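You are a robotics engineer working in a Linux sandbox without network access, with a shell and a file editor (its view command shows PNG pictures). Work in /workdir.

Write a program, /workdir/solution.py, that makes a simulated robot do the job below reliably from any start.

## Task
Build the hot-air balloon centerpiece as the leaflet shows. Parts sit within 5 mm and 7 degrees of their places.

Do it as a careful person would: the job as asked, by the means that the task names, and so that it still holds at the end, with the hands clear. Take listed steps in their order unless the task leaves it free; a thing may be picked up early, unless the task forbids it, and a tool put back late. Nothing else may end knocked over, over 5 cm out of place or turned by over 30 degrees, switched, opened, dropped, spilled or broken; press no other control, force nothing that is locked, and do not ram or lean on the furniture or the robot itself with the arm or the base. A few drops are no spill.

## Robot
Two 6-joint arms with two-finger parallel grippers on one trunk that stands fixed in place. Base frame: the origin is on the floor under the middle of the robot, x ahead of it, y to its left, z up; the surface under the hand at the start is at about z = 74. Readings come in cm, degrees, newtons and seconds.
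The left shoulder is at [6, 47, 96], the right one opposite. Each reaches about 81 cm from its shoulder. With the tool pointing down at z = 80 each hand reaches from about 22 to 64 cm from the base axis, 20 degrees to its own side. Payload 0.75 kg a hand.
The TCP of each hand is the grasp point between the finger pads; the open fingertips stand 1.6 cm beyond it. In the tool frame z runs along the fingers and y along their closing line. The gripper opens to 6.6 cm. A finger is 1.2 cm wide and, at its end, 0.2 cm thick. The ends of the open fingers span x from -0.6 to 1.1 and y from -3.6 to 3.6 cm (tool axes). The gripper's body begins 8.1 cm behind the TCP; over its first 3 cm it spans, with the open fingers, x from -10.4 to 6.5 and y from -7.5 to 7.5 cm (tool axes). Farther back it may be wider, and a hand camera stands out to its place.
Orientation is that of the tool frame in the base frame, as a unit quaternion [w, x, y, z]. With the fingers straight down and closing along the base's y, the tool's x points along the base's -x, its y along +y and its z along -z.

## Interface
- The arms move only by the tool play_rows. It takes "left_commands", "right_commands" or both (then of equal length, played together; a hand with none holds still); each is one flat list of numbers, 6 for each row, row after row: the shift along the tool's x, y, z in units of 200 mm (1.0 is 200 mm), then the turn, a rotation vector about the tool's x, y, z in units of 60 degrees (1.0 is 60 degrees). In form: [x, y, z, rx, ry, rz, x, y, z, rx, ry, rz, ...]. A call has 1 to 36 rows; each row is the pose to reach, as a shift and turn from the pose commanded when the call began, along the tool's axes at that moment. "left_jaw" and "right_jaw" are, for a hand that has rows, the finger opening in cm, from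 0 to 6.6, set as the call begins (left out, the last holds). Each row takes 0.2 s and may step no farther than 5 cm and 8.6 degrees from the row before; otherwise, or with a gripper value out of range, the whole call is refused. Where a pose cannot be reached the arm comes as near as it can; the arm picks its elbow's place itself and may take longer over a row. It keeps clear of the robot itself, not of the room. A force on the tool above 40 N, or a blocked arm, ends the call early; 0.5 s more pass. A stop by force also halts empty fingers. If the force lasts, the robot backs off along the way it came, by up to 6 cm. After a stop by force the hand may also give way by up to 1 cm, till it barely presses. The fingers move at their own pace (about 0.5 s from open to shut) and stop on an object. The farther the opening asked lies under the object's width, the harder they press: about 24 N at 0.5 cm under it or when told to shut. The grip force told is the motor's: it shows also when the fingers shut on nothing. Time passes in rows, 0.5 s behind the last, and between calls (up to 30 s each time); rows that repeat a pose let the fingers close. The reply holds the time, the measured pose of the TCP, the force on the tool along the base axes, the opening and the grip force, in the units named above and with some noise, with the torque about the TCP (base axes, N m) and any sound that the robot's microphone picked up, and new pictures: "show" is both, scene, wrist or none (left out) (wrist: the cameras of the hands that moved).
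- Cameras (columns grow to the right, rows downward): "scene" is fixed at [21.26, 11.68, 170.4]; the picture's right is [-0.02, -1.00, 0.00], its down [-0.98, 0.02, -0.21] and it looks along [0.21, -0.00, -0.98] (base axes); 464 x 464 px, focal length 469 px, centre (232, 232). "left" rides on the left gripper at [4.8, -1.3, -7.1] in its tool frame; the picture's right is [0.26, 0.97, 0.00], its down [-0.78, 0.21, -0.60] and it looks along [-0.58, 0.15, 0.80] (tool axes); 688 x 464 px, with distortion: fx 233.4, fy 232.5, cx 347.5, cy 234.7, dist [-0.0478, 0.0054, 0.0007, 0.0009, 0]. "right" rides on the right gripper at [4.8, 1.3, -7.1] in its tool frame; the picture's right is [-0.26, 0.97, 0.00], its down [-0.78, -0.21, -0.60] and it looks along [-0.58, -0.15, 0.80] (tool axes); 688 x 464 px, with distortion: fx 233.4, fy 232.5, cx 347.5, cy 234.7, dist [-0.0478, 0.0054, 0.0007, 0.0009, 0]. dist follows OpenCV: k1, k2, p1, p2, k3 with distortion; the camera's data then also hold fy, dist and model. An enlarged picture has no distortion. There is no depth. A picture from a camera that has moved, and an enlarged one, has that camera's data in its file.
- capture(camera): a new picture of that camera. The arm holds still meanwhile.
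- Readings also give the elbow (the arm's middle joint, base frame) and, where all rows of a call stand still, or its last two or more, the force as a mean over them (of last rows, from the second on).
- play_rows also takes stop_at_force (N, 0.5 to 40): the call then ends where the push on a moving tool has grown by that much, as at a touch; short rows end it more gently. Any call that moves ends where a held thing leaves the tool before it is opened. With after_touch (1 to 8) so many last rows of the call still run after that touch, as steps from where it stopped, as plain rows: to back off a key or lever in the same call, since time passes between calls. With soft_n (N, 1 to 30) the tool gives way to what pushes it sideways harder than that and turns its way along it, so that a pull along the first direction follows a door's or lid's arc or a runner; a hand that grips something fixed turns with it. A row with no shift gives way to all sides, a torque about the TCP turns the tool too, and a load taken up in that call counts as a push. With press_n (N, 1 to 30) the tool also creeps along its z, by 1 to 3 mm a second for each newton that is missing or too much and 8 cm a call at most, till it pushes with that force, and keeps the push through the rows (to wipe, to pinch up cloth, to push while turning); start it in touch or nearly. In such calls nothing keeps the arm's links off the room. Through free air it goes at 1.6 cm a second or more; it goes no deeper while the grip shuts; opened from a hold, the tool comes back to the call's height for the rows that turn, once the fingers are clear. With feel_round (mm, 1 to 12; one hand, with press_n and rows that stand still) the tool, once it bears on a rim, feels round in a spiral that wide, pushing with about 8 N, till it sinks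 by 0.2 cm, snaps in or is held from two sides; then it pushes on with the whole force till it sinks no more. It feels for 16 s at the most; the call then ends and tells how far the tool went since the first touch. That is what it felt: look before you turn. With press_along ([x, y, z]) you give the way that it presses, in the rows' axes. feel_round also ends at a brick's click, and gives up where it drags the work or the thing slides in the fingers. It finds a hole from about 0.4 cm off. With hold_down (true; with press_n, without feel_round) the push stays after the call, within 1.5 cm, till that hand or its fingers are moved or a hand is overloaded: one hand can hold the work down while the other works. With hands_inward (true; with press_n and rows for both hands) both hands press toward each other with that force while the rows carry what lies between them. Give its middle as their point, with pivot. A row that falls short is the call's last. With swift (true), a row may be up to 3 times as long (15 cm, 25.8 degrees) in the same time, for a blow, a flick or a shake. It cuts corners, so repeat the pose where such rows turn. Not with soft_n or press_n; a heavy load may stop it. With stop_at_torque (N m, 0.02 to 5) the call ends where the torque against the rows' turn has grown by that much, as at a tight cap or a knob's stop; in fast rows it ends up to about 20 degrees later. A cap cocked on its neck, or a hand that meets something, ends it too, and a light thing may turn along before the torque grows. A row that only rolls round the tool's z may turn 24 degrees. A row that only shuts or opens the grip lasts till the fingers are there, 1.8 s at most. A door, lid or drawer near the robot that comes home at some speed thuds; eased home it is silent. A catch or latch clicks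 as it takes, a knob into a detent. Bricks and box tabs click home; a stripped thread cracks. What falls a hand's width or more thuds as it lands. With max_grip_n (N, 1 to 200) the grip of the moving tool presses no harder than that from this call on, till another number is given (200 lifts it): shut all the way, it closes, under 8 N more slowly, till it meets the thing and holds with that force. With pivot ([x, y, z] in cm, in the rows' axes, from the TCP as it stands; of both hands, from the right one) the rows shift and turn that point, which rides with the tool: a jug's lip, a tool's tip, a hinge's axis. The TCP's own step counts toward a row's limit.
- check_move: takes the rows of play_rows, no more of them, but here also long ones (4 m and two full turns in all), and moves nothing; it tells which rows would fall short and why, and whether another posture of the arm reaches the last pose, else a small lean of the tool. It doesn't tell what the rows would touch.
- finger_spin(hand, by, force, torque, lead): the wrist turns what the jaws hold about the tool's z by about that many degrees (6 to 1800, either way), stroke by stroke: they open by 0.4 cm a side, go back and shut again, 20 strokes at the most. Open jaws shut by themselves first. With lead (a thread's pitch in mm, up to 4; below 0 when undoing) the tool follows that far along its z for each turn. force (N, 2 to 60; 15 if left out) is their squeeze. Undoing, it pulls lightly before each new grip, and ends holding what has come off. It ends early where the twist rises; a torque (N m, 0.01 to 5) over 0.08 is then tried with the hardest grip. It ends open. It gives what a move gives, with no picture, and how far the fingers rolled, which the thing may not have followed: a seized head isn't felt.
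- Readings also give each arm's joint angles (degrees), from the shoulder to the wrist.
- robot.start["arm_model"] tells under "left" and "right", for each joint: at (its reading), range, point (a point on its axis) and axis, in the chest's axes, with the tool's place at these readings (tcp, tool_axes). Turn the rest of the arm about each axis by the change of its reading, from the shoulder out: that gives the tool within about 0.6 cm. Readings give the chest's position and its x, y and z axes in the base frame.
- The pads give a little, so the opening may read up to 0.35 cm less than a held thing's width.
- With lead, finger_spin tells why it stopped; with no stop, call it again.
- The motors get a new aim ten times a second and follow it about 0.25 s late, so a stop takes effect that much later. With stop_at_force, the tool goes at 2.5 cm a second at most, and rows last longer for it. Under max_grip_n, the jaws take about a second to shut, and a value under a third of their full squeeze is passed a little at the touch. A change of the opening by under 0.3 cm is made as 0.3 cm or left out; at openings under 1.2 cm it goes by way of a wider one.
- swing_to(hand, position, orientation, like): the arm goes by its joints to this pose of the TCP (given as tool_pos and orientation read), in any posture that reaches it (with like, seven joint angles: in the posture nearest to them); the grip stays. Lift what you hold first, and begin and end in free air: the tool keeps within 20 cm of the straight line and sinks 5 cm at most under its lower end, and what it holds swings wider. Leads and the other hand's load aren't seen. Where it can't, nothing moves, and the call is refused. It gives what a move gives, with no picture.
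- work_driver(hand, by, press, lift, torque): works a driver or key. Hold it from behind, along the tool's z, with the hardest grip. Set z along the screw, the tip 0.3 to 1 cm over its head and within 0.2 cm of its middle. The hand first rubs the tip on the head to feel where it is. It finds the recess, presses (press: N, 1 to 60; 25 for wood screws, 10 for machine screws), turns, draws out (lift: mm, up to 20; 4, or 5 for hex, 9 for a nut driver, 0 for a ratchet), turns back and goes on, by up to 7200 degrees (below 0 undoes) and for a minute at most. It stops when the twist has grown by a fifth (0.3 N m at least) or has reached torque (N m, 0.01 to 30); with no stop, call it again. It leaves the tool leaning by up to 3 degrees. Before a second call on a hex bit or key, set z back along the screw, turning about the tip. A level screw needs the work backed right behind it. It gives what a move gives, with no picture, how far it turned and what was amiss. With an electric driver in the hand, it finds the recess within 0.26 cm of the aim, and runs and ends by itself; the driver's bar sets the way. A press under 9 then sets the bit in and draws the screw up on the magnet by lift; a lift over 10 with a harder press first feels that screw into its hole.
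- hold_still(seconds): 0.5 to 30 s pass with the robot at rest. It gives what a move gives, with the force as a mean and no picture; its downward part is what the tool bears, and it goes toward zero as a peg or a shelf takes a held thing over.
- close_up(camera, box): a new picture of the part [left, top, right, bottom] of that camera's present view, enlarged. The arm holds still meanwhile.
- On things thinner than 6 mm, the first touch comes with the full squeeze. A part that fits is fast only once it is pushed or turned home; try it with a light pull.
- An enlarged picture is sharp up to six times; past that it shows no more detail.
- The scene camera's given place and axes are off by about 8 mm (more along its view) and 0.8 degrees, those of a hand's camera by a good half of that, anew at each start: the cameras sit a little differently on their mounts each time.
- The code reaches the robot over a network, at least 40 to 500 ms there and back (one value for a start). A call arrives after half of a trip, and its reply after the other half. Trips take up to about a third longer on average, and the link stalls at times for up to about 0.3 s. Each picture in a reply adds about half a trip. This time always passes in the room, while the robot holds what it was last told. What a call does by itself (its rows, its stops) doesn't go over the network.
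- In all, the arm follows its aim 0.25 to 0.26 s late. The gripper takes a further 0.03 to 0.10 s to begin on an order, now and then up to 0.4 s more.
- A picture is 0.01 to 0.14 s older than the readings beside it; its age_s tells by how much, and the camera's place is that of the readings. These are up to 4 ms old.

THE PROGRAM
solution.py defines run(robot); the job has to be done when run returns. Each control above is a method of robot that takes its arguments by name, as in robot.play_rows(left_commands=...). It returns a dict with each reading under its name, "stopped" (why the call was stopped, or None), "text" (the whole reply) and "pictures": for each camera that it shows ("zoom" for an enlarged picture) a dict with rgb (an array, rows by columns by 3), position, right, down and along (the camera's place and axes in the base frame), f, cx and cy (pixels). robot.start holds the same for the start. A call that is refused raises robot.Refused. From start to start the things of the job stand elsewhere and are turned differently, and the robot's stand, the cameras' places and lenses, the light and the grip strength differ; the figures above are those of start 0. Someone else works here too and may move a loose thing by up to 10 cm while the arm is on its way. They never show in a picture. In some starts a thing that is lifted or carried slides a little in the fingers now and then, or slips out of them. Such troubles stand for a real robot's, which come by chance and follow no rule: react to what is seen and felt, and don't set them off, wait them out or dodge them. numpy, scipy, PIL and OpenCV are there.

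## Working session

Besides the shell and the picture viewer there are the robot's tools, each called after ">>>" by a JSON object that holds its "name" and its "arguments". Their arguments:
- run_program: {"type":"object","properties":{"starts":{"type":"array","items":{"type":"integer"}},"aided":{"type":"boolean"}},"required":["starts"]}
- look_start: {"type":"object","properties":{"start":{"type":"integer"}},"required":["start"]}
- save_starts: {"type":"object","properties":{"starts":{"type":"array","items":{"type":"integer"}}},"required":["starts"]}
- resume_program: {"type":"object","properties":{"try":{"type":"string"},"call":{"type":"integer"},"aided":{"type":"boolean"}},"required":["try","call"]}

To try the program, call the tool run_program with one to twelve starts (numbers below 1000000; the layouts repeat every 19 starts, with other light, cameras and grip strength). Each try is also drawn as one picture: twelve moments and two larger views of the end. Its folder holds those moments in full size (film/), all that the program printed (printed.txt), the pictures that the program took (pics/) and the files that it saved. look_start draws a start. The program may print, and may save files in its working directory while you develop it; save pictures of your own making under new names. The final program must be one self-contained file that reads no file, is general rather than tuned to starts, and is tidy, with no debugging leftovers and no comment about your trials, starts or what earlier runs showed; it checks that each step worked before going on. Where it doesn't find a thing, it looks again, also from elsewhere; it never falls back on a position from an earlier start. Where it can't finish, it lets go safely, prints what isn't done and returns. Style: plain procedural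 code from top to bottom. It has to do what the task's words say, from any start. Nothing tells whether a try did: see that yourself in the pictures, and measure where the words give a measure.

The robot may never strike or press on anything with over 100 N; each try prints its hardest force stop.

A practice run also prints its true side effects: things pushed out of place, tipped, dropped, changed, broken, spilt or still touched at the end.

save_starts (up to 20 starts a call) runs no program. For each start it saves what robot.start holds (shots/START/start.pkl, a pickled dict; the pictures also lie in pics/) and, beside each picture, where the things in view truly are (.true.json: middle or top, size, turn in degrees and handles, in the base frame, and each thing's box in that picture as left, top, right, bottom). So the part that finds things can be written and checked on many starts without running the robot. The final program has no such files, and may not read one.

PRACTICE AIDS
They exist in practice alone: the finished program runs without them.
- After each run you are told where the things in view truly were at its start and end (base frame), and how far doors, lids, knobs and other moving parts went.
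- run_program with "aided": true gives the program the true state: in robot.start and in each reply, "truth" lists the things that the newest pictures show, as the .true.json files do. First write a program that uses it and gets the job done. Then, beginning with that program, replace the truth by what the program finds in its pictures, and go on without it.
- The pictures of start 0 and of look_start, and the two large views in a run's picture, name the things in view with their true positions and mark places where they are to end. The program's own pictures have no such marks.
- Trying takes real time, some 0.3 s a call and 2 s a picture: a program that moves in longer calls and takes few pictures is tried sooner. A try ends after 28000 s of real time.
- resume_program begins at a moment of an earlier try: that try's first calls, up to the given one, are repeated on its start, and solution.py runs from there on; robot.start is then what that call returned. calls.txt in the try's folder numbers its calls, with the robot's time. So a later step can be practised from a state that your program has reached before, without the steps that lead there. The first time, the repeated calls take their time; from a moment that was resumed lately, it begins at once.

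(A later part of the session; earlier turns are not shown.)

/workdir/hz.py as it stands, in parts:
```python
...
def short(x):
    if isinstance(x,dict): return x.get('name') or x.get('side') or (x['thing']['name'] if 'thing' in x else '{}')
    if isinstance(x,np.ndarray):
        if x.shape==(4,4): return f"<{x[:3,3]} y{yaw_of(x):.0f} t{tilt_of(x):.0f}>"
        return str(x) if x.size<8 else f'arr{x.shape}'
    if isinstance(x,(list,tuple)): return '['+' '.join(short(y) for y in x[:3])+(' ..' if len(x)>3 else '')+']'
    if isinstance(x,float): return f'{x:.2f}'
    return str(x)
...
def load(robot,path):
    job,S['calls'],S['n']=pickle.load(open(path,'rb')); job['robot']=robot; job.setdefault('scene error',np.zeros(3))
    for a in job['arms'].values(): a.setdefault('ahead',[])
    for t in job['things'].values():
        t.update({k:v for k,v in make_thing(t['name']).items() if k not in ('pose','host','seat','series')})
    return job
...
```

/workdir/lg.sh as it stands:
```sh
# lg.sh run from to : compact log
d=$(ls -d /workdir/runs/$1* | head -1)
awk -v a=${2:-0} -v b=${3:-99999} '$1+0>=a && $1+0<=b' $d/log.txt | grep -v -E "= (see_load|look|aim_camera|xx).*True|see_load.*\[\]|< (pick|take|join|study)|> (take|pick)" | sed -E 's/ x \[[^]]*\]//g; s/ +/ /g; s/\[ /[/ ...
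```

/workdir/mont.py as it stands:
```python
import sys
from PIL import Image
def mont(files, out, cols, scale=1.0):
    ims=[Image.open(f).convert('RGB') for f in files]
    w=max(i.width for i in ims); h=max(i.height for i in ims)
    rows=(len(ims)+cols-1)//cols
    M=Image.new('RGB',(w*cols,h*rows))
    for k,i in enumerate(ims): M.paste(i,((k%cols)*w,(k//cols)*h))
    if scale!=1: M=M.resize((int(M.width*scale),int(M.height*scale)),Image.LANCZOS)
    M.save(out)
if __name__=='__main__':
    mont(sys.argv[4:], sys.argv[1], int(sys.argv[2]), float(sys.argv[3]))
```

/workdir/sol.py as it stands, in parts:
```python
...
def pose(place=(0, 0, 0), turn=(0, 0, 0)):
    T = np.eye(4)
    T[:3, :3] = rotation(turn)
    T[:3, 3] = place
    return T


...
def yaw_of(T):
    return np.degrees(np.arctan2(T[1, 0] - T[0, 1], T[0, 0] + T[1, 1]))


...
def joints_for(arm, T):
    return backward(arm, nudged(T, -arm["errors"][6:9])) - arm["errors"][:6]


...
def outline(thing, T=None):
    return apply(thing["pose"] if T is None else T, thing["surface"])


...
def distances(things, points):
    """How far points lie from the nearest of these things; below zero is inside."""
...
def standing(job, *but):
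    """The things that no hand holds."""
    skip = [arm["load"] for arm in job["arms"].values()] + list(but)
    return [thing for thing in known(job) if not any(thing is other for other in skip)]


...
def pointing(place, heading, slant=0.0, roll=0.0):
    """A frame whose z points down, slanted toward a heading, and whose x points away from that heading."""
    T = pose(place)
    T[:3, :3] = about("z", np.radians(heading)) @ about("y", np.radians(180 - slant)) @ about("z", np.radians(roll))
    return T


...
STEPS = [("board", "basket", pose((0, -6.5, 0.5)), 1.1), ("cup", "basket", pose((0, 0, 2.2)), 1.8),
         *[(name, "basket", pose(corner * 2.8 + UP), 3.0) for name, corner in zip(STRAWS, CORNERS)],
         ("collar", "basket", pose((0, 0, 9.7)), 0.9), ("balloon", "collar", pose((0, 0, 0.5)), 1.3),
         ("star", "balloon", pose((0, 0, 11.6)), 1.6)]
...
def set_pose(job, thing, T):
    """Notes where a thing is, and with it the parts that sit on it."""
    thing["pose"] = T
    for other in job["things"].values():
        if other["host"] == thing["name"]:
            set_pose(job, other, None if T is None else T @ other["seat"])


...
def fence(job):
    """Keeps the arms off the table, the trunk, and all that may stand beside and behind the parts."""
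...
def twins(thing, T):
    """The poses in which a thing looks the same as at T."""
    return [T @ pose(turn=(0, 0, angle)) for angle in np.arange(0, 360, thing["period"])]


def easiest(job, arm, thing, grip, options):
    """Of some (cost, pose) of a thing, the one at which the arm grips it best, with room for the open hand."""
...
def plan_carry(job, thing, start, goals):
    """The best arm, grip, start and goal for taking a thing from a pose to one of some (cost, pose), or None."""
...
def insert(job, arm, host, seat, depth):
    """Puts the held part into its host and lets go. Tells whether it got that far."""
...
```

```bash
cd /workdir; sh lg.sh 028_start11 45 72 260
```

```text
45 fit [25] basket 0.01 0.85 err [7.29 -0.21 -0.] yaw 5.6 tilt 0.0/0
45 fit [25] basket 0.13 0.83 err [7.55 -2.07 -0.01] yaw -4.6 tilt 0.0/0
45 fit [25] basket 0.09 0.85 err [7.38 -0.92 -0.02] yaw 7.7 tilt 0.0/0
45 fit [25] basket 0.13 0.83 err [7.55 -2.07 -0.01] yaw -4.5 tilt 0.0/0
45 = look left basket 2.00 -> False 
45 > locate basket
46 = travel left [-11.99 -13.16 100.96 -2.12 90.37 1.07] -> True at [34.67 53.18 107.59] F [-1.7, 0.5, -1.2] gap 4.01 
47 = travel right [47.43 47.46 53.81 -3.63 67.73 -4.06] -> True at [46.64 -3.99 86.3] F [-5.3, -4.8, -1.2] gap 6.6 
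48 fit [26] basket 0.03 1.00 err [7.25 -0.46 -0.] yaw 6.4 tilt 0.0/0
48 fit [26] basket 0.15 0.84 err [3.63 -3.36 0.01] yaw 13.7 tilt 0.0/0
48 fit [26] basket 0.09 0.99 err [7.4 -0.15 0.01] yaw 0.8 tilt 0.0/0
48 fit [26] basket 0.15 0.84 err [3.63 -3.36 0.01] yaw 13.7 tilt 0.0/0
48 = look right basket 3.50 -> False 
49 = travel right [40.98 53.74 43.25 8.35 73.86 -57.7] -> True at [49.81 -4.88 86.22] F [-2.5, -1.7, -0.4] gap 6.6 
50 fit [27] basket 0.05 0.98 err [7.37 -0.15 0.01] yaw 5.6 tilt 0.0/0
50 fit [27] basket 0.11 0.94 err [4.38 -1.26 0.01] yaw -0.9 tilt 0.0/0
50 fit [27] basket 0.08 1.00 err [7.44 -1.27 -0.01] yaw 10.4 tilt 0.0/0
50 fit [27] basket 0.15 0.89 err [3.89 -0.68 0.03] yaw -0.6 tilt 0.0/0
50 = look right basket 3.50 -> False 
50 > recover basket
51 = travel right [-10.81 -13.95 101.42 -4.51 91.5 2.] -> True at [34.9 -53.06 107.87] F [0.9, -0.5, 1.4] gap 6.6 
52 = changed_places -> [[40. 0. 74.]] 
52 > hunt basket [40. 0. 74.]
53 = travel right [51.15 50.82 33.88 0.1 92.31 27.83] -> True at [41.76 -1.63 93.49] F [-4.4, -5.1, -1.2] gap 6.6 
55 = travel right [41.39 32.81 72.46 21.03 63.48 -70.87] -> True at [42.64 -5.9 91.95] F [2.0, 2.8, -1.2] gap 6.6 
57 = travel right [68.79 30.01 77.28 -30.73 62.41 75.38] -> True at [33.82 -1.89 92.38] F [-0.8, -1.9, -1.4] gap 6.6 
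58 fit [29, 30, 31] basket 0.98 1.00 err [-0.53 0.7 0.09] yaw 1.4 tilt 0.5/0
58 fit [29, 30, 31] basket 0.74 1.00 err [-0.77 -1.88 0.07] yaw -88.6 tilt 0.4/0
58 fit [29, 30, 31] basket 0.77 1.00 err [-3.13 0.98 0.09] yaw 91.4 tilt 0.4/0
58 fit [29, 30, 31] basket 0.78 0.95 err [-3.38 -1.63 0.08] yaw -178.6 tilt 0.4/0
58 fit [29, 30, 31] basket 0.98 1.00 err [-0.53 0.7 0.09] yaw 1.4 tilt 0.5/0
58 fit [29, 30, 31] basket 0.98 1.00 err [-0.54 0.71 0.09] yaw 1.4 tilt 0.5/0
58 fit [29, 30, 31] basket 0.77 1.00 err [-3.12 0.98 0.09] yaw 91.4 tilt 0.4/0
58 fit [29, 30, 31] basket 0.74 1.00 err [-0.78 -1.89 0.07] yaw -88.6 tilt 0.4/0
58 fit [29, 30, 31] basket 0.78 0.95 err [-3.38 -1.62 0.08] yaw -178.6 tilt 0.4/0
58 fit [29, 30, 31] basket 0.14 1.00 err [-1.3 2.6 0.06] yaw -37.2 tilt 3.2/0
58 fit [29, 30, 31] basket 0.74 1.00 err [-0.77 -1.88 0.07] yaw -88.6 tilt 0.4/0
58 fit [29, 30, 31] basket 0.77 1.00 err [-3.13 0.97 0.09] yaw 91.4 tilt 0.4/0
58 < hunt -> True [33.4s]
58 < recover -> None [33.5s]
58 < locate -> None [37.2s]
59 = travel right [-10.81 -13.95 101.42 -4.51 91.5 2.] -> True at [34.89 -52.81 107.96] F [1.0, 0.9, 2.8] gap 6.6 
60 = plan_carry basket ('left', '<[3.07 -0.3 4.25] y0 t180>', 2.05, '<[39.22 -0.28 74.1] y129 t1>', '<[33. 2. 74.] y-29 t0>') [0.6s]
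61 = travel left [55.39 47.27 62.21 -1.67 68.97 95.72] -> True at [37.32 2. 82.54] F [-4.9, 7.1, -0.5] gap 4.01 
62 fit [33] basket 0.02 0.70 err [-0.6 0.47 0.09] yaw 1.4 tilt 0.5/0
62 fit [33] basket 0.98 0.70 err [-0.45 -0.61 -0.06] yaw -0.3 tilt 0.5/0
62 > locate basket
63 = travel left [-11.99 -13.16 100.96 -2.12 90.37 1.07] -> True at [34.93 52.89 107.98] F [2.6, -0.4, 1.5] gap 4.01 
64 = travel right [53.37 47.87 51.53 -4.51 79.56 -4.84] -> True at [40.29 -2.61 87.18] F [-0.1, -1.2, -0.2] gap 6.6 
65 fit [34] basket 0.08 1.00 err [-0.28 -0.67 -0.06] yaw 0.6 tilt 0.5/0
65 fit [34] basket 0.99 0.98 err [-0.58 0.68 0.05] yaw 1.5 tilt 0.4/0
65 < locate -> None 
66 = travel right [-10.81 -13.95 101.42 -4.51 91.5 2.] -> True at [34.87 -53.02 107.77] F [2.6, -0.4, 2.1] gap 6.6 
67 = plan_carry basket ('left', '<[3.07 -0.3 4.25] y0 t180>', 2.05, '<[39.18 -0.3 74.06] y129 t0>', '<[33. 2. 74.] y-29 t0>') [0.8s]
68 = travel left [55.5 47.15 62.55 -1.77 68.62 95.93] -> True at [37.44 2.32 82.38] F [-4.4, 5.7, 0.7] gap 4.01 
69 fit [36] basket 0.02 0.69 err [-0.5 0.59 0.05] yaw 1.8 tilt 0.4/0
69 fit [36] basket 0.98 0.74 err [-0.42 -0.6 -0.06] yaw -0.2 tilt 0.3/0
69 > locate basket
70 = travel left [-11.99 -13.16 100.96 -2.12 90.37 1.07] -> True at [35.05 52.92 107.88] F [0.5, -0.5, -0.2] gap 4.01 
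71 = travel right [53.35 47.95 51.41 -4.51 79.61 -4.84] -> True at [40.43 -2.83 86.89] F [-2.5, -4.0, -0.8] gap 6.6 
72 fit [37] basket 0.11 1.00 err [-0.29 -0.62 -0.06] yaw 0.8 tilt 0.3/0
72 fit [37] basket 1.00 0.98 err [-0.59 0.7 0.04] yaw 1.5 tilt 0.3/0
72 < locate -> None 
```

```bash
cd /workdir; python3 sm.py 028 600
```

```text
028_start4 | prep: down@53 locate@59 | s3: [DROP straw 3 0.74 <[43.12 11.56 83.11] y132 t18>]@93 travelF@95 insertF@95 down@95 locate@98 huntT@106 [OK straw 3]@151 | balloon: [DROP balloon 0.71 <[ 36.63 -27.21 95.92] y-150 t15>]@168 [SOUND heard: thud]@169 travelF@170 insertF@170 down@170 locate@173 huntT@181 [STUCK no hand can take the balloon to its place]@185 | board: [DROP board 0.35 <[45.52 5.97 85.37] y-70 t11>]@201 [SOUND heard: thud]@202 travelF@203 insertF@203 down@203 locate@206 huntT@214 [STUCK no hand can take the board to its place]@218
028_start10 | prep: down@53 locate@59 | board: [DROP board 0.23 <[51.23 13.52 89.22] y-89 t11>]@94 [SOUND heard: thud]@95 travelF@96 insertF@96 down@96 locate@99 huntT@107 pickF@126 locate@126 huntT@134 pickF@143 locate@143 pickF@149 locate@149 pickF@162 locate@162 pickF@174 locate@174 pickF@180 locate@180 pickF@186 locate@186 pickF@192 locate@192 [STUCK I cannot pick up the board]@194 | s1: [DROP straw 1 0.83 <[37.12 -0.09 83.51] y-50 t20>]@212 travelF@214 insertF@214 down@214 locate@217 huntT@225 [OK straw 1]@269 | star: [STUCK no hand can take the star to its place]@273
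028_start11 | prep: pickF@45 locate@45 huntT@58 pickF@62 locate@62 pickF@69 locate@69 pickF@76 locate@76 pickF@83 locate@83 pickF@90 locate@90 pickF@97 locate@97 pickF@104 locate@104 [STUCK I cannot pick up the basket]@107 [File "/workdir/sol.py", line 1585, in place_basket / File]@107
028_start12 | prep: down@51 locate@57 down@72 locate@78 | star: [STUCK no hand can take the star to its place]@102 | cup: [DROP cup 0.65 <[36.26 -0.24 82.71] y-135 t9>]@117 travelF@119 insertF@119 down@119 locate@122 huntT@130 [OK cup]@162 | s2: [DROP straw 2 0.53 <[38.68 12.53 81.68] y124 t17>]@176 travelF@178 insertF@178 down@178 locate@181 huntT@189 [OK straw 2]@231
028_start13 | prep: down@55 locate@61 | board: [DROP board 0.84 <[32.72 -1.6 82.35] y-37 t15>]@99 travelF@101 insertF@101 down@101 locate@104 huntT@112 [STUCK no hand can take the board to its place]@117 | s1: [DROP straw 1 0.41 <[41.35 13.76 80.82] y136 t2>]@132 travelF@134 insertF@134 down@134 locate@137 slide[-0.02, 0.18, -0.1, -4.74, -0.36, -0.24]@145 huntF@145 huntT@151 [OK straw 1]@191 | star: [STUCK no hand can take the star to its place]@195
028_start14 | prep: down@52 locate@58 | board: [DROP board 0.22 <[51.69 13.96 89.99] y-89 t7>]@93 [SOUND heard: thud]@94 travelF@95 insertF@95 down@95 locate@98 huntF@106 huntF@112 FIND [board]@112 [STUCK I cannot find the board]@159 | s1: [DROP straw 1 0.23 <[43.5 19.49 79.74] y139 t3>]@176 travelF@178 insertF@178 down@178 locate@181 slide[-0.03, 0.08, -0.03, -0.52, 5.87, 2.12]@189 huntT@189 [STUCK no hand can take the straw to its place]@194 | star: [STUCK no hand can take the star to its place]@198
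028_start15 | prep: down@54 locate@60 | s3: [DROP straw 3 0.71 <[43.54 13.26 83.66] y143 t12>]@94 [SOUND heard: thud]@95 travelF@96 insertF@96 down@96 locate@99 huntT@107 [OK straw 3]@150 | balloon: [DROP balloon 0.32 <[ 40.22 -23.44 93.68] y31 t5>]@166 [SOUND heard: thud]@167 travelF@168 insertF@168 down@168 locate@171 slide[0.0, 1.26, -0.13, 27.07, -4.25, 6.81]@179 huntT@179 [OK balloon]@223 | board: [DROP board 0.69 <[33.07 -2.11 89.18] y-33 t19>]@235 [SOUND heard: thud]@236 travelF@237 insertF@237 down@237 locate@240 slide[0.14, 0.52, 0.12, -6.16, 0.31, 11.39]@248 huntT@248 [STUCK no hand can take the b
028_start16 | prep: down@53 locate@59 | star: [STUCK no hand can take the star to its place]@84 | cup: [DROP cup 0.26 <[47.66 3.84 79.63] y135 t4>]@97 travelF@99 insertF@99 down@99 locate@102 huntT@110 pickF@117 locate@117 huntT@129 [OK cup]@155 | s2: [DROP straw 2 0.44 <[37.92 13.53 81.19] y135 t9>]@170 travelF@172 insertF@172 down@172 locate@175 huntT@183 [OK straw 2]@224
028_start17 | prep: down@54 locate@60 down@78 locate@84 fixF@94 FIND [basket]@94 | star: [STUCK no hand can take the star to its place]@113 | cup: [DROP cup 0.21 <[48.22 14.42 79.52] y137 t12>]@129 travelF@131 insertF@131 down@131 locate@134 huntT@142 [OK cup]@175 | s2: [DROP straw 2 0.82 <[32.68 -0.98 82.73] y116 t15>]@191 travelF@193 insertF@193 down@193 locate@196 slide[-0.03, 0.47, 0.08, -5.1, 1.62, 1.04]@204 huntT@204 [OK straw 2]@245
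028_start18 | prep: down@55 locate@61 | board: [DROP board 0.62 <[43.03 5.12 83.89] y-55 t13>]@96 [SOUND heard: thud]@97 travelF@98 insertF@98 down@98 locate@101 huntT@109 [STUCK no hand can take the board to its place]@114 | s1: [DROP straw 1 0.47 <[43.02 13.35 81.13] y-53 t10>]@129 travelF@131 insertF@131 down@131 locate@134 slide[-0.19, 0.06, -0.03, -0.43, -6.11, -3.69]@142 huntT@142 pickF@156 locate@156 enterF@192 enterF@214 inspectF@243 locate@243 huntT@255 [OK straw 1]@303 | star: [STUCK no hand can take the star to its place]@307
028_start19 | prep: down@52 locate@58 | star: [STUCK no hand can take the star to its place]@82 | cup: [DROP cup 0.34 <[36.59 23.27 80.58] y-26 t8>]@95 travelF@97 insertF@97 down@97 locate@100 huntT@108 [OK cup]@138 | s2: [DROP straw 2 0.80 <[31.27 3.89 83.33] y133 t11>]@152 travelF@154 insertF@154 down@154 locate@157 slide[-0.31, -0.52, -0.0, -0.51, 0.08, -0.01]@165 huntT@165 travelF@168 pickF@168 locate@168 travelF@172 pickF@172 locate@172 travelF@176 pickF@176 locate@176 travelF@180 pickF@180 locate@180 travelF@184 pickF@184 locate@184 travelF@188 pickF@188 locate@188 travelF@192 pickF@192 locate@192 tra
028_start20 | prep: down@69 locate@76 | s3: [DROP straw 3 0.50 <[43.32 20.56 87.24] y-28 t1>]@114 [SOUND heard: thud]@115 travelF@116 insertF@116 down@116 locate@119 huntF@127 huntF@134 huntF@141 huntF@148 FIND [straw 3]@148 [STUCK I cannot see the straw well]@178 | balloon: [DROP balloon 0.22 <[ 49.63 -14.51 80.7 ] y-23 t12>]@197 travelF@199 insertF@199 down@199 locate@202 huntF@210 huntT@216 [OK balloon]@256 | board: [DROP board 0.61 <[42.1 2.69 85. ] y-54 t4>]@270 travelF@272 insertF@272 down@272 locate@275 slide[-0.34, -0.12, -0.1, 1.5, -5.21, -0.0]@283 huntF@283 huntF@290 huntT@296 [STUCK no hand can t
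```

```bash
cd /workdir; cat > tmp/p1.py <<'E'
import sys; sys.path.insert(0,'/workdir')
from hz import *
import glob
for st in (10,12,13,16,17,18,19):
    job=load(None,f'runs/028_start{st}/s0.job')
    th=job['things']; fence(job)
    b=th['basket']['pose']
    # as in harness
    host=th['balloon']; seat=STEPS[-1][2]
    g=host['pose']@pose(turn=(0,0,yaw_of(b)-yaw_of(host['pose'])))@seat
    r=plan_carry(job,th['star'],th['star']['pose'],[(0,g)])
    print(st,'balloon',short(host['pose']),'star',short(th['star']['pose']),r and r[0]['side'],end=' ')
    # built
    for name,h,seat,d in STEPS[:-1]:
        th[name]['host']=h; th[name]['seat']=seat; set_pose(job,th[name],th[h]['pose']@seat)
    fence(job)
    r=plan_carry(job,th['star'],th['star']['pose'],[(0,host['pose']@STEPS[-1][2])])
    print('built:',r and (r[0]['side'],short(r[1][0])))
E
python3 tmp/p1.py
```

```text
10 balloon <[ 48.1  -17.49  74.7 ] y31 t0> star <[52.28 20.12 74.6 ] y-89 t0> None built: ('left', '<[ 0.11 -0.    4.92] y180 t165>')
12 balloon <[ 47.73 -17.53  74.7 ] y30 t0> star <[52.71 19.72 74.6 ] y-90 t0> None built: ('left', '<[ 0.11 -0.    4.92] y180 t165>')
13 balloon <[ 47.83 -17.62  74.7 ] y30 t0> star <[52.66 19.97 74.6 ] y-90 t0> None built: None
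16 balloon <[ 47.95 -17.16  74.7 ] y30 t0> star <[52.69 20.01 74.6 ] y-90 t0> None built: ('left', '<[ 0.11 -0.    4.92] y180 t165>')
17 balloon <[ 53.04 -12.41  74.7 ] y31 t0> star <[57.27 24.89 74.6 ] y-89 t0> None built: ('left', '<[-0.52  0.    4.84] y0 t150>')
18 balloon <[ 52.81 -12.82  74.7 ] y30 t0> star <[57.74 24.67 74.6 ] y-90 t0> None built: ('left', '<[ 0.11 -0.    4.92] y180 t165>')
19 balloon <[ 53.13 -11.72  74.7 ] y31 t0> star <[57.39 25.49 74.6 ] y-89 t0> None built: None
```

```bash
cd /workdir; sh lg.sh 028_start10 94 194 200 | grep -v -E "travel|fit \[[0-9]+, [0-9]+, [0-9]+\]" | head -90; ls runs/028_start10 | grep -v -E '^[vw][0-9]'
```

```text
94 !! DROP board 0.23 <[51.23 13.52 89.22] y-89 t11>
95 !! SOUND heard: thud
96 = set_jaw left 0 20 -> None at [49.65 11.16 93.48] F [-0.7, 0.2, 0.5] gap 0.0 
96 < insert -> False 
96 > set_down left
98 = set_jaw left 2.20 -> None at [49.62 11.2 93.31] F [5.0, -3.3, -0.5] gap 2.2 
99 = let_go left -> None at [49.32 11.92 98.36] F [1.3, -2.3, -0.6] gap 2.2 
99 < set_down -> None 
99 > locate board
99 > recover board
101 = changed_places -> [[62.25 28.75 74.] [53. 13.75 74.]] 
101 > hunt board [62.25 28.75 74.]
107 < hunt -> True [25.3s]
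107 < recover -> None [25.4s]
107 < locate -> None [25.4s]
109 fit [48] basket 1.00 1.00 err [0.06 -0.02 0.] yaw -0.1 tilt 0.3/0
110 fit [49] cup 0.97 1.00 err [-0.06 -0.06 0.01] tilt 0.1/0
111 fit [50] collar 1.00 1.00 err [0.12 0.05 -0.] yaw -0.1 tilt 0.1/0
112 = plan_carry board ('left', '<[0. 1.64 5.73] y90 t118>', 4.9, '<[64.93 32.1 74.12] y-40 t90>', '<[31.1 -3.24 74.5] y-31 t0>') [0.1s]
114 fit [52] board 0.74 1.00 err [-0.32 0.36 -0.07] yaw -179.4 tilt 90.0/90
114 fit [52] board 0.74 1.00 err [-0.32 0.36 -0.07] yaw -179.4 tilt 90.0/90
114 fit [52] board 0.74 1.00 err [-0.32 0.36 -0.07] yaw -179.4 tilt 90.0/90
114 fit [52] board 0.74 1.00 err [-0.32 0.36 -0.07] yaw -179.4 tilt 90.0/90
117 = settle left <[60.44 26.72 78.06] y49 t152> True at [60.09 26.76 77.65] F [0.3, -0.6, -1.9] gap 6.57 
121 = settle left <[61.23 27.64 75.77] y49 t152> True at [61.27 27.76 75.88] F [-5.9, 3.2, 1.6] gap 6.57 
122 fit [53] board 0.64 1.00 err [-0.34 0.35 -0.11] yaw -179.4 tilt 90.0/90
122 fit [53] board 0.64 1.00 err [-0.34 0.35 -0.11] yaw -179.4 tilt 90.0/90
122 fit [53] board 0.64 1.00 err [-0.34 0.35 -0.11] yaw -179.4 tilt 90.0/90
122 fit [53] board 0.64 1.00 err [-0.34 0.35 -0.11] yaw -179.4 tilt 90.0/90
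123 = set_jaw left 0 20 -> None at [61.36 27.59 75.95] F [-0.2, 0.1, 0.3] gap 0.0 
125 = set_jaw left 6.60 -> None at [61.39 27.56 75.94] F [0.5, 1.3, 0.6] gap 6.59 
126 = let_go left -> None at [59.96 26.64 79.76] F [2.1, -0.7, -1.5] gap 6.59 
126 > locate board
126 > recover board
128 = changed_places -> [[63.25 29.5 74.]] 
128 > hunt board [63.25 29.5 74.]
134 < hunt -> True [118.8s]
134 < recover -> None [119.0s]
134 < locate -> None [119.0s]
136 = plan_carry board ('left', '<[0. 1.5 6.06] y90 t130>', 4.9, '<[65.76 32.73 74.02] y-40 t89>', '<[31.1 -3.24 74.5] y-31 t0>') [0.2s]
138 fit [59] board 0.63 1.00 err [-0.39 0.4 -0.14] yaw -178.8 tilt 89.2/90
138 fit [59] board 0.63 1.00 err [-0.39 0.39 -0.14] yaw -178.8 tilt 89.2/90
138 fit [59] board 0.63 1.00 err [-0.39 0.39 -0.14] yaw -178.8 tilt 89.2/90
138 fit [59] board 0.63 1.00 err [-0.39 0.39 -0.14] yaw -178.8 tilt 89.2/90
140 = settle left <[60.84 26.75 77.6] y50 t141> True at [60.92 26.64 77.49] F [0.7, -1.0, -1.0] gap 6.59 
141 = settle left <[61.89 28.01 75.59] y50 t141> True at [61.92 27.93 75.71] F [-3.0, 1.8, 3.4] gap 6.59 
142 fit [60] board 0.60 1.00 err [-0.41 0.42 -0.14] yaw -178.9 tilt 89.5/90
142 fit [60] board 0.60 1.00 err [-0.41 0.42 -0.14] yaw -178.9 tilt 89.5/90
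142 fit [60] board 0.60 1.00 err [-0.41 0.42 -0.14] yaw -178.9 tilt 89.5/90
142 fit [60] board 0.60 1.00 err [-0.41 0.42 -0.14] yaw -178.9 tilt 89.5/90
142 = look left board 0.50 -> False 
143 > locate board
145 fit [61] board 0.82 1.00 err [-0.44 0.49 -0.15] yaw -179.1 tilt 89.2/90
145 < locate -> None 
147 = plan_carry board ('left', '<[0. 1.5 6.06] y90 t130>', 4.9, '<[65.72 32.73 74.01] y-40 t89>', '<[31.1 -3.24 74.5] y-31 t0>') [0.1s]
149 fit [63] board 0.62 1.00 err [-0.39 0.39 -0.12] yaw -178.8 tilt 89.2/90
149 fit [63] board 0.62 1.00 err [-0.39 0.39 -0.12] yaw -178.8 tilt 89.2/90
149 fit [63] board 0.61 1.00 err [-0.39 0.39 -0.12] yaw -178.8 tilt 89.2/90
149 fit [63] board 0.62 1.00 err [-0.39 0.39 -0.12] yaw -178.8 tilt 89.2/90
149 = look left board 2.00 -> False 
149 > locate board
151 fit [64] board 0.82 1.00 err [-0.42 0.49 -0.15] yaw -179.1 tilt 89.2/90
151 < locate -> None 
153 = plan_carry board ('left', '<[0. 1.5 6.06] y90 t130>', 4.9, '<[65.74 32.74 74.] y-40 t89>', '<[31.1 -3.24 74.5] y-31 t0>') [0.2s]
155 fit [66] board 0.66 1.00 err [-0.41 0.4 -0.13] yaw -178.8 tilt 89.2/90
155 fit [66] board 0.66 1.00 err [-0.41 0.4 -0.13] yaw -178.8 tilt 89.2/90
155 fit [66] board 0.66 1.00 err [-0.41 0.4 -0.13] yaw -178.8 tilt 89.2/90
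155 fit [66] board 0.66 1.00 err [-0.41 0.4 -0.13] yaw -178.8 tilt 89.2/90
156 = settle left <[60.82 26.75 77.61] y50 t141> True at [60.79 26.74 77.55] F [-5.2, 4.2, 0.3] gap 6.59 
160 = settle left <[61.87 28.02 75.6] y50 t141> True at [61.9 27.87 75.72] F [-1.8, 1.0, 1.3] gap 6.59 
161 fit [67] board 0.58 1.00 err [-0.41 0.41 -0.12] yaw -178.8 tilt 89.5/90
161 fit [67] board 0.58 1.00 err [-0.41 0.41 -0.12] yaw -178.8 tilt 89.5/90
161 fit [67] board 0.58 1.00 err [-0.41 0.41 -0.12] yaw -178.8 tilt 89.5/90
161 fit [67] board 0.58 1.00 err [-0.41 0.41 -0.12] yaw -178.8 tilt 89.5/90
161 = look left board 0.50 -> False 
162 > locate board
164 fit [68] board 0.84 1.00 err [-0.44 0.51 -0.15] yaw -179.2 tilt 89.2/90
164 < locate -> None 
166 = plan_carry board ('left', '<[0. 1.5 6.06] y90 t130>', 4.9, '<[65.73 32.76 74.01] y-40 t89>', '<[31.1 -3.24 74.5] y-31 t0>') [0.1s]
168 fit [70] board 0.62 1.00 err [-0.4 0.4 -0.11] yaw -178.8 tilt 89.2/90
168 fit [70] board 0.61 1.00 err [-0.4 0.4 -0.11] yaw -178.8 tilt 89.2/90
168 fit [70] board 0.62 1.00 err [-0.4 0.4 -0.1] yaw -178.8 tilt 89.2/90
168 fit [70] board 0.61 1.00 err [-0.4 0.4 -0.11] yaw -178.8 tilt 89.2/90
169 = settle left <[60.83 26.75 77.64] y50 t141> True at [60.82 26.78 77.58] F [-0.7, 0.7, 0.8] gap 6.59 
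172 = settle left <[61.88 28.01 75.63] y50 t141> True at [61.84 27.96 75.75] F [-5.4, 3.2, 1.1] gap 6.59 
173 fit [71] board 0.58 1.00 err [-0.43 0.41 -0.14] yaw -178.8 tilt 89.5/90
173 fit [71] board 0.58 1.00 err [-0.43 0.41 -0.14] yaw -178.8 tilt 89.5/90
173 fit [71] board 0.58 1.00 err [-0.43 0.41 -0.14] yaw -178.8 tilt 89.5/90
173 fit [71] board 0.59 1.00 err [-0.43 0.41 -0.14] yaw -178.8 tilt 89.5/90
173 = look left board 0.50 -> False 
calls.txt
film
film.png
log.txt
pics
plays.txt
printed.txt
s0.job
s1.job
s2.job
s3.job
solution.py
```

```bash
cd /workdir; cat > tmp/p1.py <<'E'
import sys; sys.path.insert(0,'/workdir')
from hz import *
import glob
for st in (10,12,13,14,15,16,17,18,19,20,4):
    job=load(None,f'runs/028_start{st}/s0.job')
    th=job['things']; fence(job)
    b=th['basket']['pose']; host=th['balloon']
    for a in job['arms'].values():
        o=np.sign(a['shoulder'][1]); a['q']=joints_for(a, pointing(a["shoulder"] + (29, 6 * o, 12), 12 * o))
    for name,h,seat,d in STEPS[:-1]:
        th[name]['host']=h; th[name]['seat']=seat; set_pose(job,th[name],th[h]['pose']@seat)
    fence(job); s=th['star']; g=host['pose']@STEPS[-1][2]
    r=plan_carry(job,s,s['pose'],[(0,g)])
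    print(st,short(b),short(s['pose']),'built:',r and (r[0]['side'],short(r[1][0])))
    a=job['arms']['left']
    print('   ',[ (round(easiest(job,a,s,gr,[(0,T) for T in twins(s,s['pose'])])[0],1), round(easiest(job,a,s,gr,[(0,T) for T in twins(s,g)])[0],1)) for gr in s['grips'][:14]])
E
python3 tmp/p1.py | sed 's/np.float64//g'
```

```text
10 <[34.43  2.35 74.  ] y-31 t0> <[52.28 20.12 74.6 ] y-89 t0> built: ('left', '<[ 0.11 -0.    4.92] y180 t165>')
    [((0.7), (3.5)), ((0.7), (3.5)), ((0.9), (0.3)), ((1.2), (1.3)), ((1.2), (1.3)), ((0.9), (0.3)), ((1.4), (0.6)), ((2.9), (1.4)), ((2.9), (1.4)), ((1.4), (0.6)), ((2.9), (1.1)), (inf, (1.6)), (inf, (1.6)), ((2.9), (1.1))]
12 <[34.65  2.28 74.  ] y-30 t0> <[52.71 19.72 74.6 ] y-90 t0> built: ('left', '<[ 0.11 -0.    4.92] y180 t165>')
    [((0.7), inf), ((0.7), inf), ((0.8), (0.5)), ((1.1), (1.4)), ((1.1), (1.4)), ((0.8), (0.5)), ((1.3), (0.7)), ((1.7), (1.5)), ((1.7), (1.5)), ((1.3), (0.7)), ((3.7), (1.3)), (inf, (1.7)), (inf, (1.7)), ((3.7), (1.3))]
13 <[34.36  2.18 74.  ] y-31 t0> <[52.66 19.97 74.6 ] y-90 t0> built: ('left', '<[ 0.11 -0.    4.92] y180 t165>')
    [((0.7), inf), ((0.7), inf), ((0.9), (0.4)), ((1.1), (1.5)), ((1.1), (1.5)), ((0.9), (0.4)), ((1.4), (0.6)), ((2.3), (1.5)), ((2.3), (1.5)), ((1.4), (0.6)), ((3.7), (1.1)), (inf, (1.7)), (inf, (1.7)), ((3.7), (1.1))]
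14 <[34.51  2.14 74.  ] y-30 t0> <[52.35 20.13 74.6 ] y-90 t0> built: ('left', '<[ 0.11 -0.    4.92] y180 t165>')
    [((0.7), inf), ((0.7), inf), ((0.9), (0.4)), ((1.2), (1.4)), ((1.2), (1.4)), ((0.9), (0.4)), ((1.4), (0.6)), ((2.9), (1.5)), ((2.9), (1.5)), ((1.4), (0.6)), ((3.2), (1.2)), (inf, (1.7)), (inf, (1.7)), ((3.2), (1.2))]
15 <[34.87  2.13 74.  ] y-29 t0> <[52.47 19.48 74.6 ] y-89 t0> built: ('left', '<[ 0.11 -0.    4.92] y180 t165>')
    [((0.6), (3.6)), ((0.6), (3.6)), ((0.9), (0.4)), ((1.1), (1.4)), ((1.1), (1.4)), ((0.9), (0.4)), ((1.4), (0.7)), ((1.4), (1.5)), ((1.4), (1.5)), ((1.4), (0.7)), ((3.1), (1.2)), (inf, (1.7)), (inf, (1.7)), ((3.1), (1.2))]
16 <[34.5   2.02 74.  ] y-31 t0> <[52.69 20.01 74.6 ] y-90 t0> built: ('left', '<[ 0.11 -0.    4.92] y180 t165>')
    [((0.8), inf), ((0.8), inf), ((0.9), (0.4)), ((1.2), (1.5)), ((1.2), (1.5)), ((0.9), (0.4)), ((1.4), (0.6)), ((2.5), (1.5)), ((2.5), (1.5)), ((1.4), (0.6)), ((3.7), (1.2)), (inf, (1.7)), (inf, (1.7)), ((3.7), (1.2))]
17 <[35.37 -3.77 74.  ] y-31 t0> <[57.27 24.89 74.6 ] y-89 t0> built: ('left', '<[-0.52  0.    4.84] y0 t150>')
    [((1.1), inf), ((1.1), inf), ((1.1), inf), ((2.4), (4.0)), ((2.4), (4.0)), ((1.1), inf), ((1.5), (0.6)), (inf, (1.4)), (inf, (1.4)), ((1.5), (0.6)), (inf, (1.1)), (inf, (1.6)), (inf, (1.6)), (inf, (1.1))]
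18 <[33.15  3.51 74.  ] y-28 t0> <[57.74 24.67 74.6 ] y-90 t0> built: ('left', '<[ 0.11 -0.    4.92] y180 t165>')
    [((1.2), (1.1)), ((1.2), (1.1)), ((1.1), (0.5)), ((2.7), (1.3)), ((2.7), (1.3)), ((1.1), (0.5)), ((1.5), (0.8)), (inf, (1.4)), (inf, (1.4)), ((1.5), (0.8)), (inf, (1.3)), (inf, (1.6)), (inf, (1.6)), (inf, (1.3))]
19 <[34.2   1.71 74.  ] y-31 t0> <[57.39 25.49 74.6 ] y-89 t0> built: ('left', '<[ 0.11 -0.    4.92] y180 t165>')
    [((1.6), inf), ((1.6), inf), ((1.4), (0.3)), (inf, (1.4)), (inf, (1.4)), ((1.4), (0.3)), ((1.7), (0.5)), (inf, (1.4)), (inf, (1.4)), ((1.7), (0.5)), (inf, (1.1)), (inf, (1.6)), (inf, (1.6)), (inf, (1.1))]
20 <[32.78  0.81 74.  ] y-29 t0> <[52.91 19.66 74.6 ] y-91 t0> built: ('left', '<[ 0.11 -0.    4.92] y180 t165>')
    [((0.9), inf), ((0.9), inf), ((1.0), (0.4)), ((1.1), (1.5)), ((1.1), (1.5)), ((1.0), (0.4)), ((1.5), (0.7)), ((1.6), (1.5)), ((1.6), (1.5)), ((1.5), (0.7)), ((3.9), (1.2)), (inf, (1.7)), (inf, (1.7)), ((3.9), (1.2))]
4 <[34.61  2.05 74.  ] y-31 t0> <[52.49 18.87 74.6 ] y-90 t0> built: ('left', '<[ 0.11 -0.    4.92] y180 t165>')
    [((0.5), (1.9)), ((0.5), (1.9)), ((0.9), (0.4)), ((1.2), (1.3)), ((1.2), (1.3)), ((0.9), (0.4)), ((1.4), (0.7)), ((1.4), (1.5)), ((1.4), (1.5)), ((1.4), (0.7)), ((3.1), (1.2)), (inf, (1.7)), (inf, (1.7)), ((3.1), (1.2))]
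```

```bash
cd /workdir; python3 mont.py tmp/m.jpg 3 0.75 runs/028_start10/v052.jpg runs/028_start10/v053.jpg runs/028_start10/v059.jpg runs/028_start10/v060.jpg runs/028_start10/v061.jpg runs/028_start10/v045.jpg
```

```text
(no output)
```

View /workdir/tmp/m.jpg

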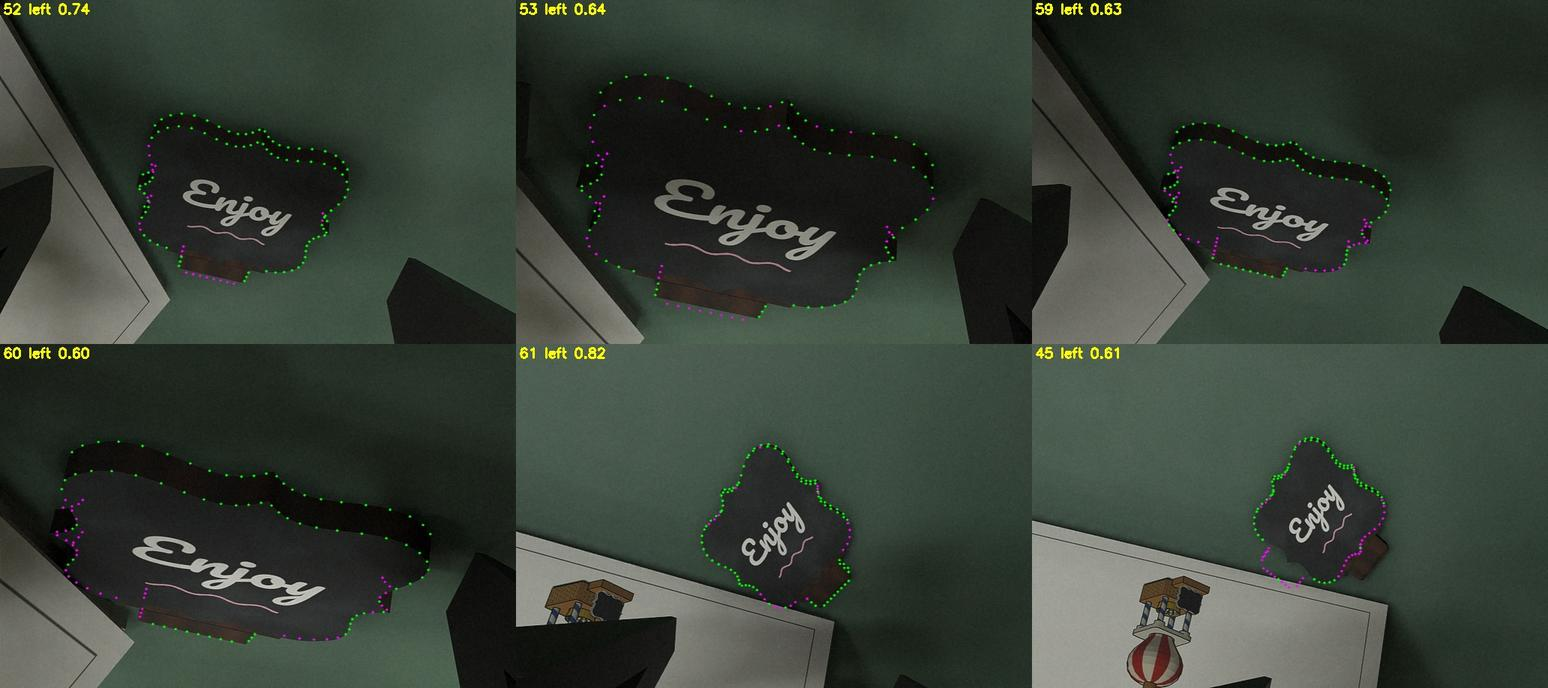

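```bash
cd /workdir; cat > tmp/p2.py <<'E'
import sys; sys.path.insert(0,'/workdir')
from hz import *
steps={s[0]:s for s in STEPS}
CASES=[(4,3,'board'),(13,1,'board'),(15,3,'board'),(18,1,'board'),(20,3,'board'),(10,1,'board'),(14,2,'straw 1'),(19,3,'straw 2'),(4,2,'balloon')]
def get(st,k,name):
    job=load(None,f'runs/028_start{st}/s{k}.job'); th=job['things']
    for a in job['arms'].values():
        o=np.sign(a['shoulder'][1]); a['q']=joints_for(a, pointing(a["shoulder"] + (29, 6 * o, 12), 12 * o))
    fence(job); return job,th[name]
if __name__=='__main__':
  for st,k,name in CASES:
    job,s=get(st,k,name); th=job['things']
    _,h,seat,_=steps[name]; g=th[h]['pose']@seat
    print(st,name,short(s['pose']),'mid',outline(s).mean(0),'z',s['pose'][:3,2],'y',s['pose'][:3,1],'gap',distances(standing(job,s),outline(s)).min().round(1),'basket',short(th['basket']['pose']))
    starts=[(0,T) for each in [s['pose']]+([s['pose']@s['flip']] if s['flip'] is not None else []) for T in twins(s,each)]
    for a in job['arms'].values():
        r=[(i,round(float(easiest(job,a,s,gr,starts)[0]),1),round(float(easiest(job,a,s,gr,[(0,T) for T in twins(s,g)])[0]),1)) for i,gr in enumerate(s['grips'])]
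        print('   ',a['side'],[x for x in r if x[1]<99], 'goal ok:',[x[0] for x in r if x[2]<99])
E
python3 tmp/p2.py
```

```text
4 board <[44.51  9.86 74.27] y172 t90> mid [44.86 12.47 74.29] z [0.14 0.99 0.01] y [-0.01 -0.01  1.  ] gap 2.2 basket <[34.49  2.04 74.1 ] y-30 t1>
    left [] goal ok: [0, 1, 2, 3, 6, 10]
    right [] goal ok: [0, 1, 2, 3, 4, 5, 6, 8, 9, 10, 12, 13]
13 board <[33.6  -5.   76.15] y-35 t107> mid [32.19 -7.09 75.37] z [-0.53 -0.79 -0.3 ] y [-0.15 -0.26  0.95] gap 0.1 basket <[34.36  2.18 74.  ] y-31 t0>
    left [] goal ok: [0, 1, 2, 3, 6, 10, 16, 17, 20, 21]
    right [] goal ok: [0, 1, 2, 3, 4, 5, 6, 9, 10, 13]
15 board <[30.15 -7.34 75.68] y128 t90> mid [32.23 -5.72 75.68] z [ 0.79  0.62 -0.  ] y [ 0. -0.  1.] gap -0.4 basket <[34.82  2.23 74.03] y-29 t1>
    left [] goal ok: [0, 1, 2, 3, 6, 10]
    right [] goal ok: [0, 1, 2, 3, 4, 5, 6, 8, 9, 10, 12, 13]
18 board <[47.72  7.6  74.26] y116 t90> mid [50.09  8.74 74.25] z [ 0.9   0.43 -0.  ] y [0. 0. 1.] gap 3.9 basket <[33.15  3.51 74.  ] y-28 t0>
    left [] goal ok: [0, 1, 2, 3, 6, 16, 17, 20, 21]
    right [] goal ok: [0, 1, 2, 3, 4, 5, 6, 8, 9, 13]
20 board <[43.88  1.42 76.24] y-45 t83> mid [45.72 -0.44 76.56] z [ 0.7  -0.71  0.12] y [0.71 0.7  0.  ] gap 5.5 basket <[32.78  0.81 74.  ] y-29 t0>
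    left [] goal ok: [0, 1, 2, 3, 6, 17]
    right [] goal ok: [0, 1, 2, 3, 4, 5, 6, 8, 9, 12, 13]
10 board <[65.74 32.74 74.01] y-40 t89> mid [64.04 30.73 74.05] z [-0.65 -0.76  0.01] y [0.01 0.01 1.  ] gap 8.7 basket <[34.43  2.35 74.  ] y-31 t0>
    left [(15, 5.5, inf), (16, 5.5, 1.7), (19, 4.6, inf), (20, 4.6, 2.7), (22, 4.3, inf), (23, 4.2, inf), (24, 4.2, inf), (25, 4.3, inf)] goal ok: [0, 1, 2, 3, 6, 10, 16, 17, 20, 21]
    right [] goal ok: [0, 1, 2, 3, 4, 5, 6, 9, 10, 13]
14 straw 1 <[43.69 18.53 74.42] y-94 t90> mid [43.87 13.73 74.45] z [ 0.04 -1.    0.01] y [ 0.99  0.04 -0.1 ] gap 1.2 basket <[34.51  2.14 74.  ] y-30 t0>
    left [] goal ok: [0, 1, 2, 3, 4, 5, 6, 7, 8, 9, 10, 11, 12, 13, 14, 15, 16, 17]
    right [] goal ok: [0, 1, 2, 3, 4, 5, 6, 7, 8, 9, 10, 11, 12, 13, 14, 15, 16, 17]
19 straw 2 <[28.75  5.32 74.3 ] y69 t90> mid [30.46  9.8  74.33] z [0.36 0.93 0.01] y [-0.93  0.36 -0.  ] gap 2.0 basket <[34.26  1.78 73.99] y-31 t1>
    left [(10, 3.4, 1.7), (11, 4.3, 1.5), (12, 4.3, 1.5), (13, 3.4, 1.7), (14, 3.3, 2.3), (15, 3.7, 1.7), (16, 3.7, 1.7), (17, 3.3, 2.3)] goal ok: [0, 1, 2, 3, 4, 5, 6, 7, 8, 9, 10, 11, 12, 13, 14, 15, 16, 17]
    right [] goal ok: [0, 1, 2, 3, 4, 5, 6, 7, 8, 9, 10, 11, 12, 13, 14, 15, 16, 17]
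4 balloon <[ 26.32 -25.15  84.35] y155 t141> mid [ 22.19 -24.29  79.05] z [-0.61  0.13 -0.78] y [-0.02 -0.99 -0.15] gap 3.5 basket <[34.49  2.04 74.1 ] y-30 t1>
    left [] goal ok: []
    right [] goal ok: [0, 1, 2, 3, 4, 5, 6, 7, 8, 9, 10, 11, 12, 13, 14, 15, 16, 17, 18, 19, 20, 21, 22, 23, 24, 25, 26, 27, 28, 29, 30, 31, 32, 33, 34, 35, 36, 37, 38, 39, 40, 41]
```

```bash
cd /workdir; python3 mont.py tmp/m.jpg 3 0.75 runs/028_start13/v044.jpg runs/028_start13/v045.jpg runs/028_start18/v045.jpg runs/028_start18/v046.jpg $(for s in 4 15 20; do grep -h "fit \[[0-9]*, [0-9]*, [0-9]*\] board" runs/028_start$s/log.txt | tail -1 | sed -E 's/.*fit \[([0-9]+), ([0-9]+).*/\2/' | xargs printf "runs/028_start$s/v%03d.jpg "; done)
```

```text
Traceback (most recent call last):
  File "/workdir/mont.py", line 12, in <module>
    mont(sys.argv[4:], sys.argv[1], int(sys.argv[2]), float(sys.argv[3]))
    ~~~~^^^^^^^^^^^^^^^^^^^^^^^^^^^^^^^^^^^^^^^^^^^^^^^^^^^^^^^^^^^^^^^^^
  File "/workdir/mont.py", line 4, in mont
    ims=[Image.open(f).convert('RGB') for f in files]
         ~~~~~~~~~~^^^
FileNotFoundError: [Errno 2] No such file or directory: 'runs/028_start13/v044.jpg'
```

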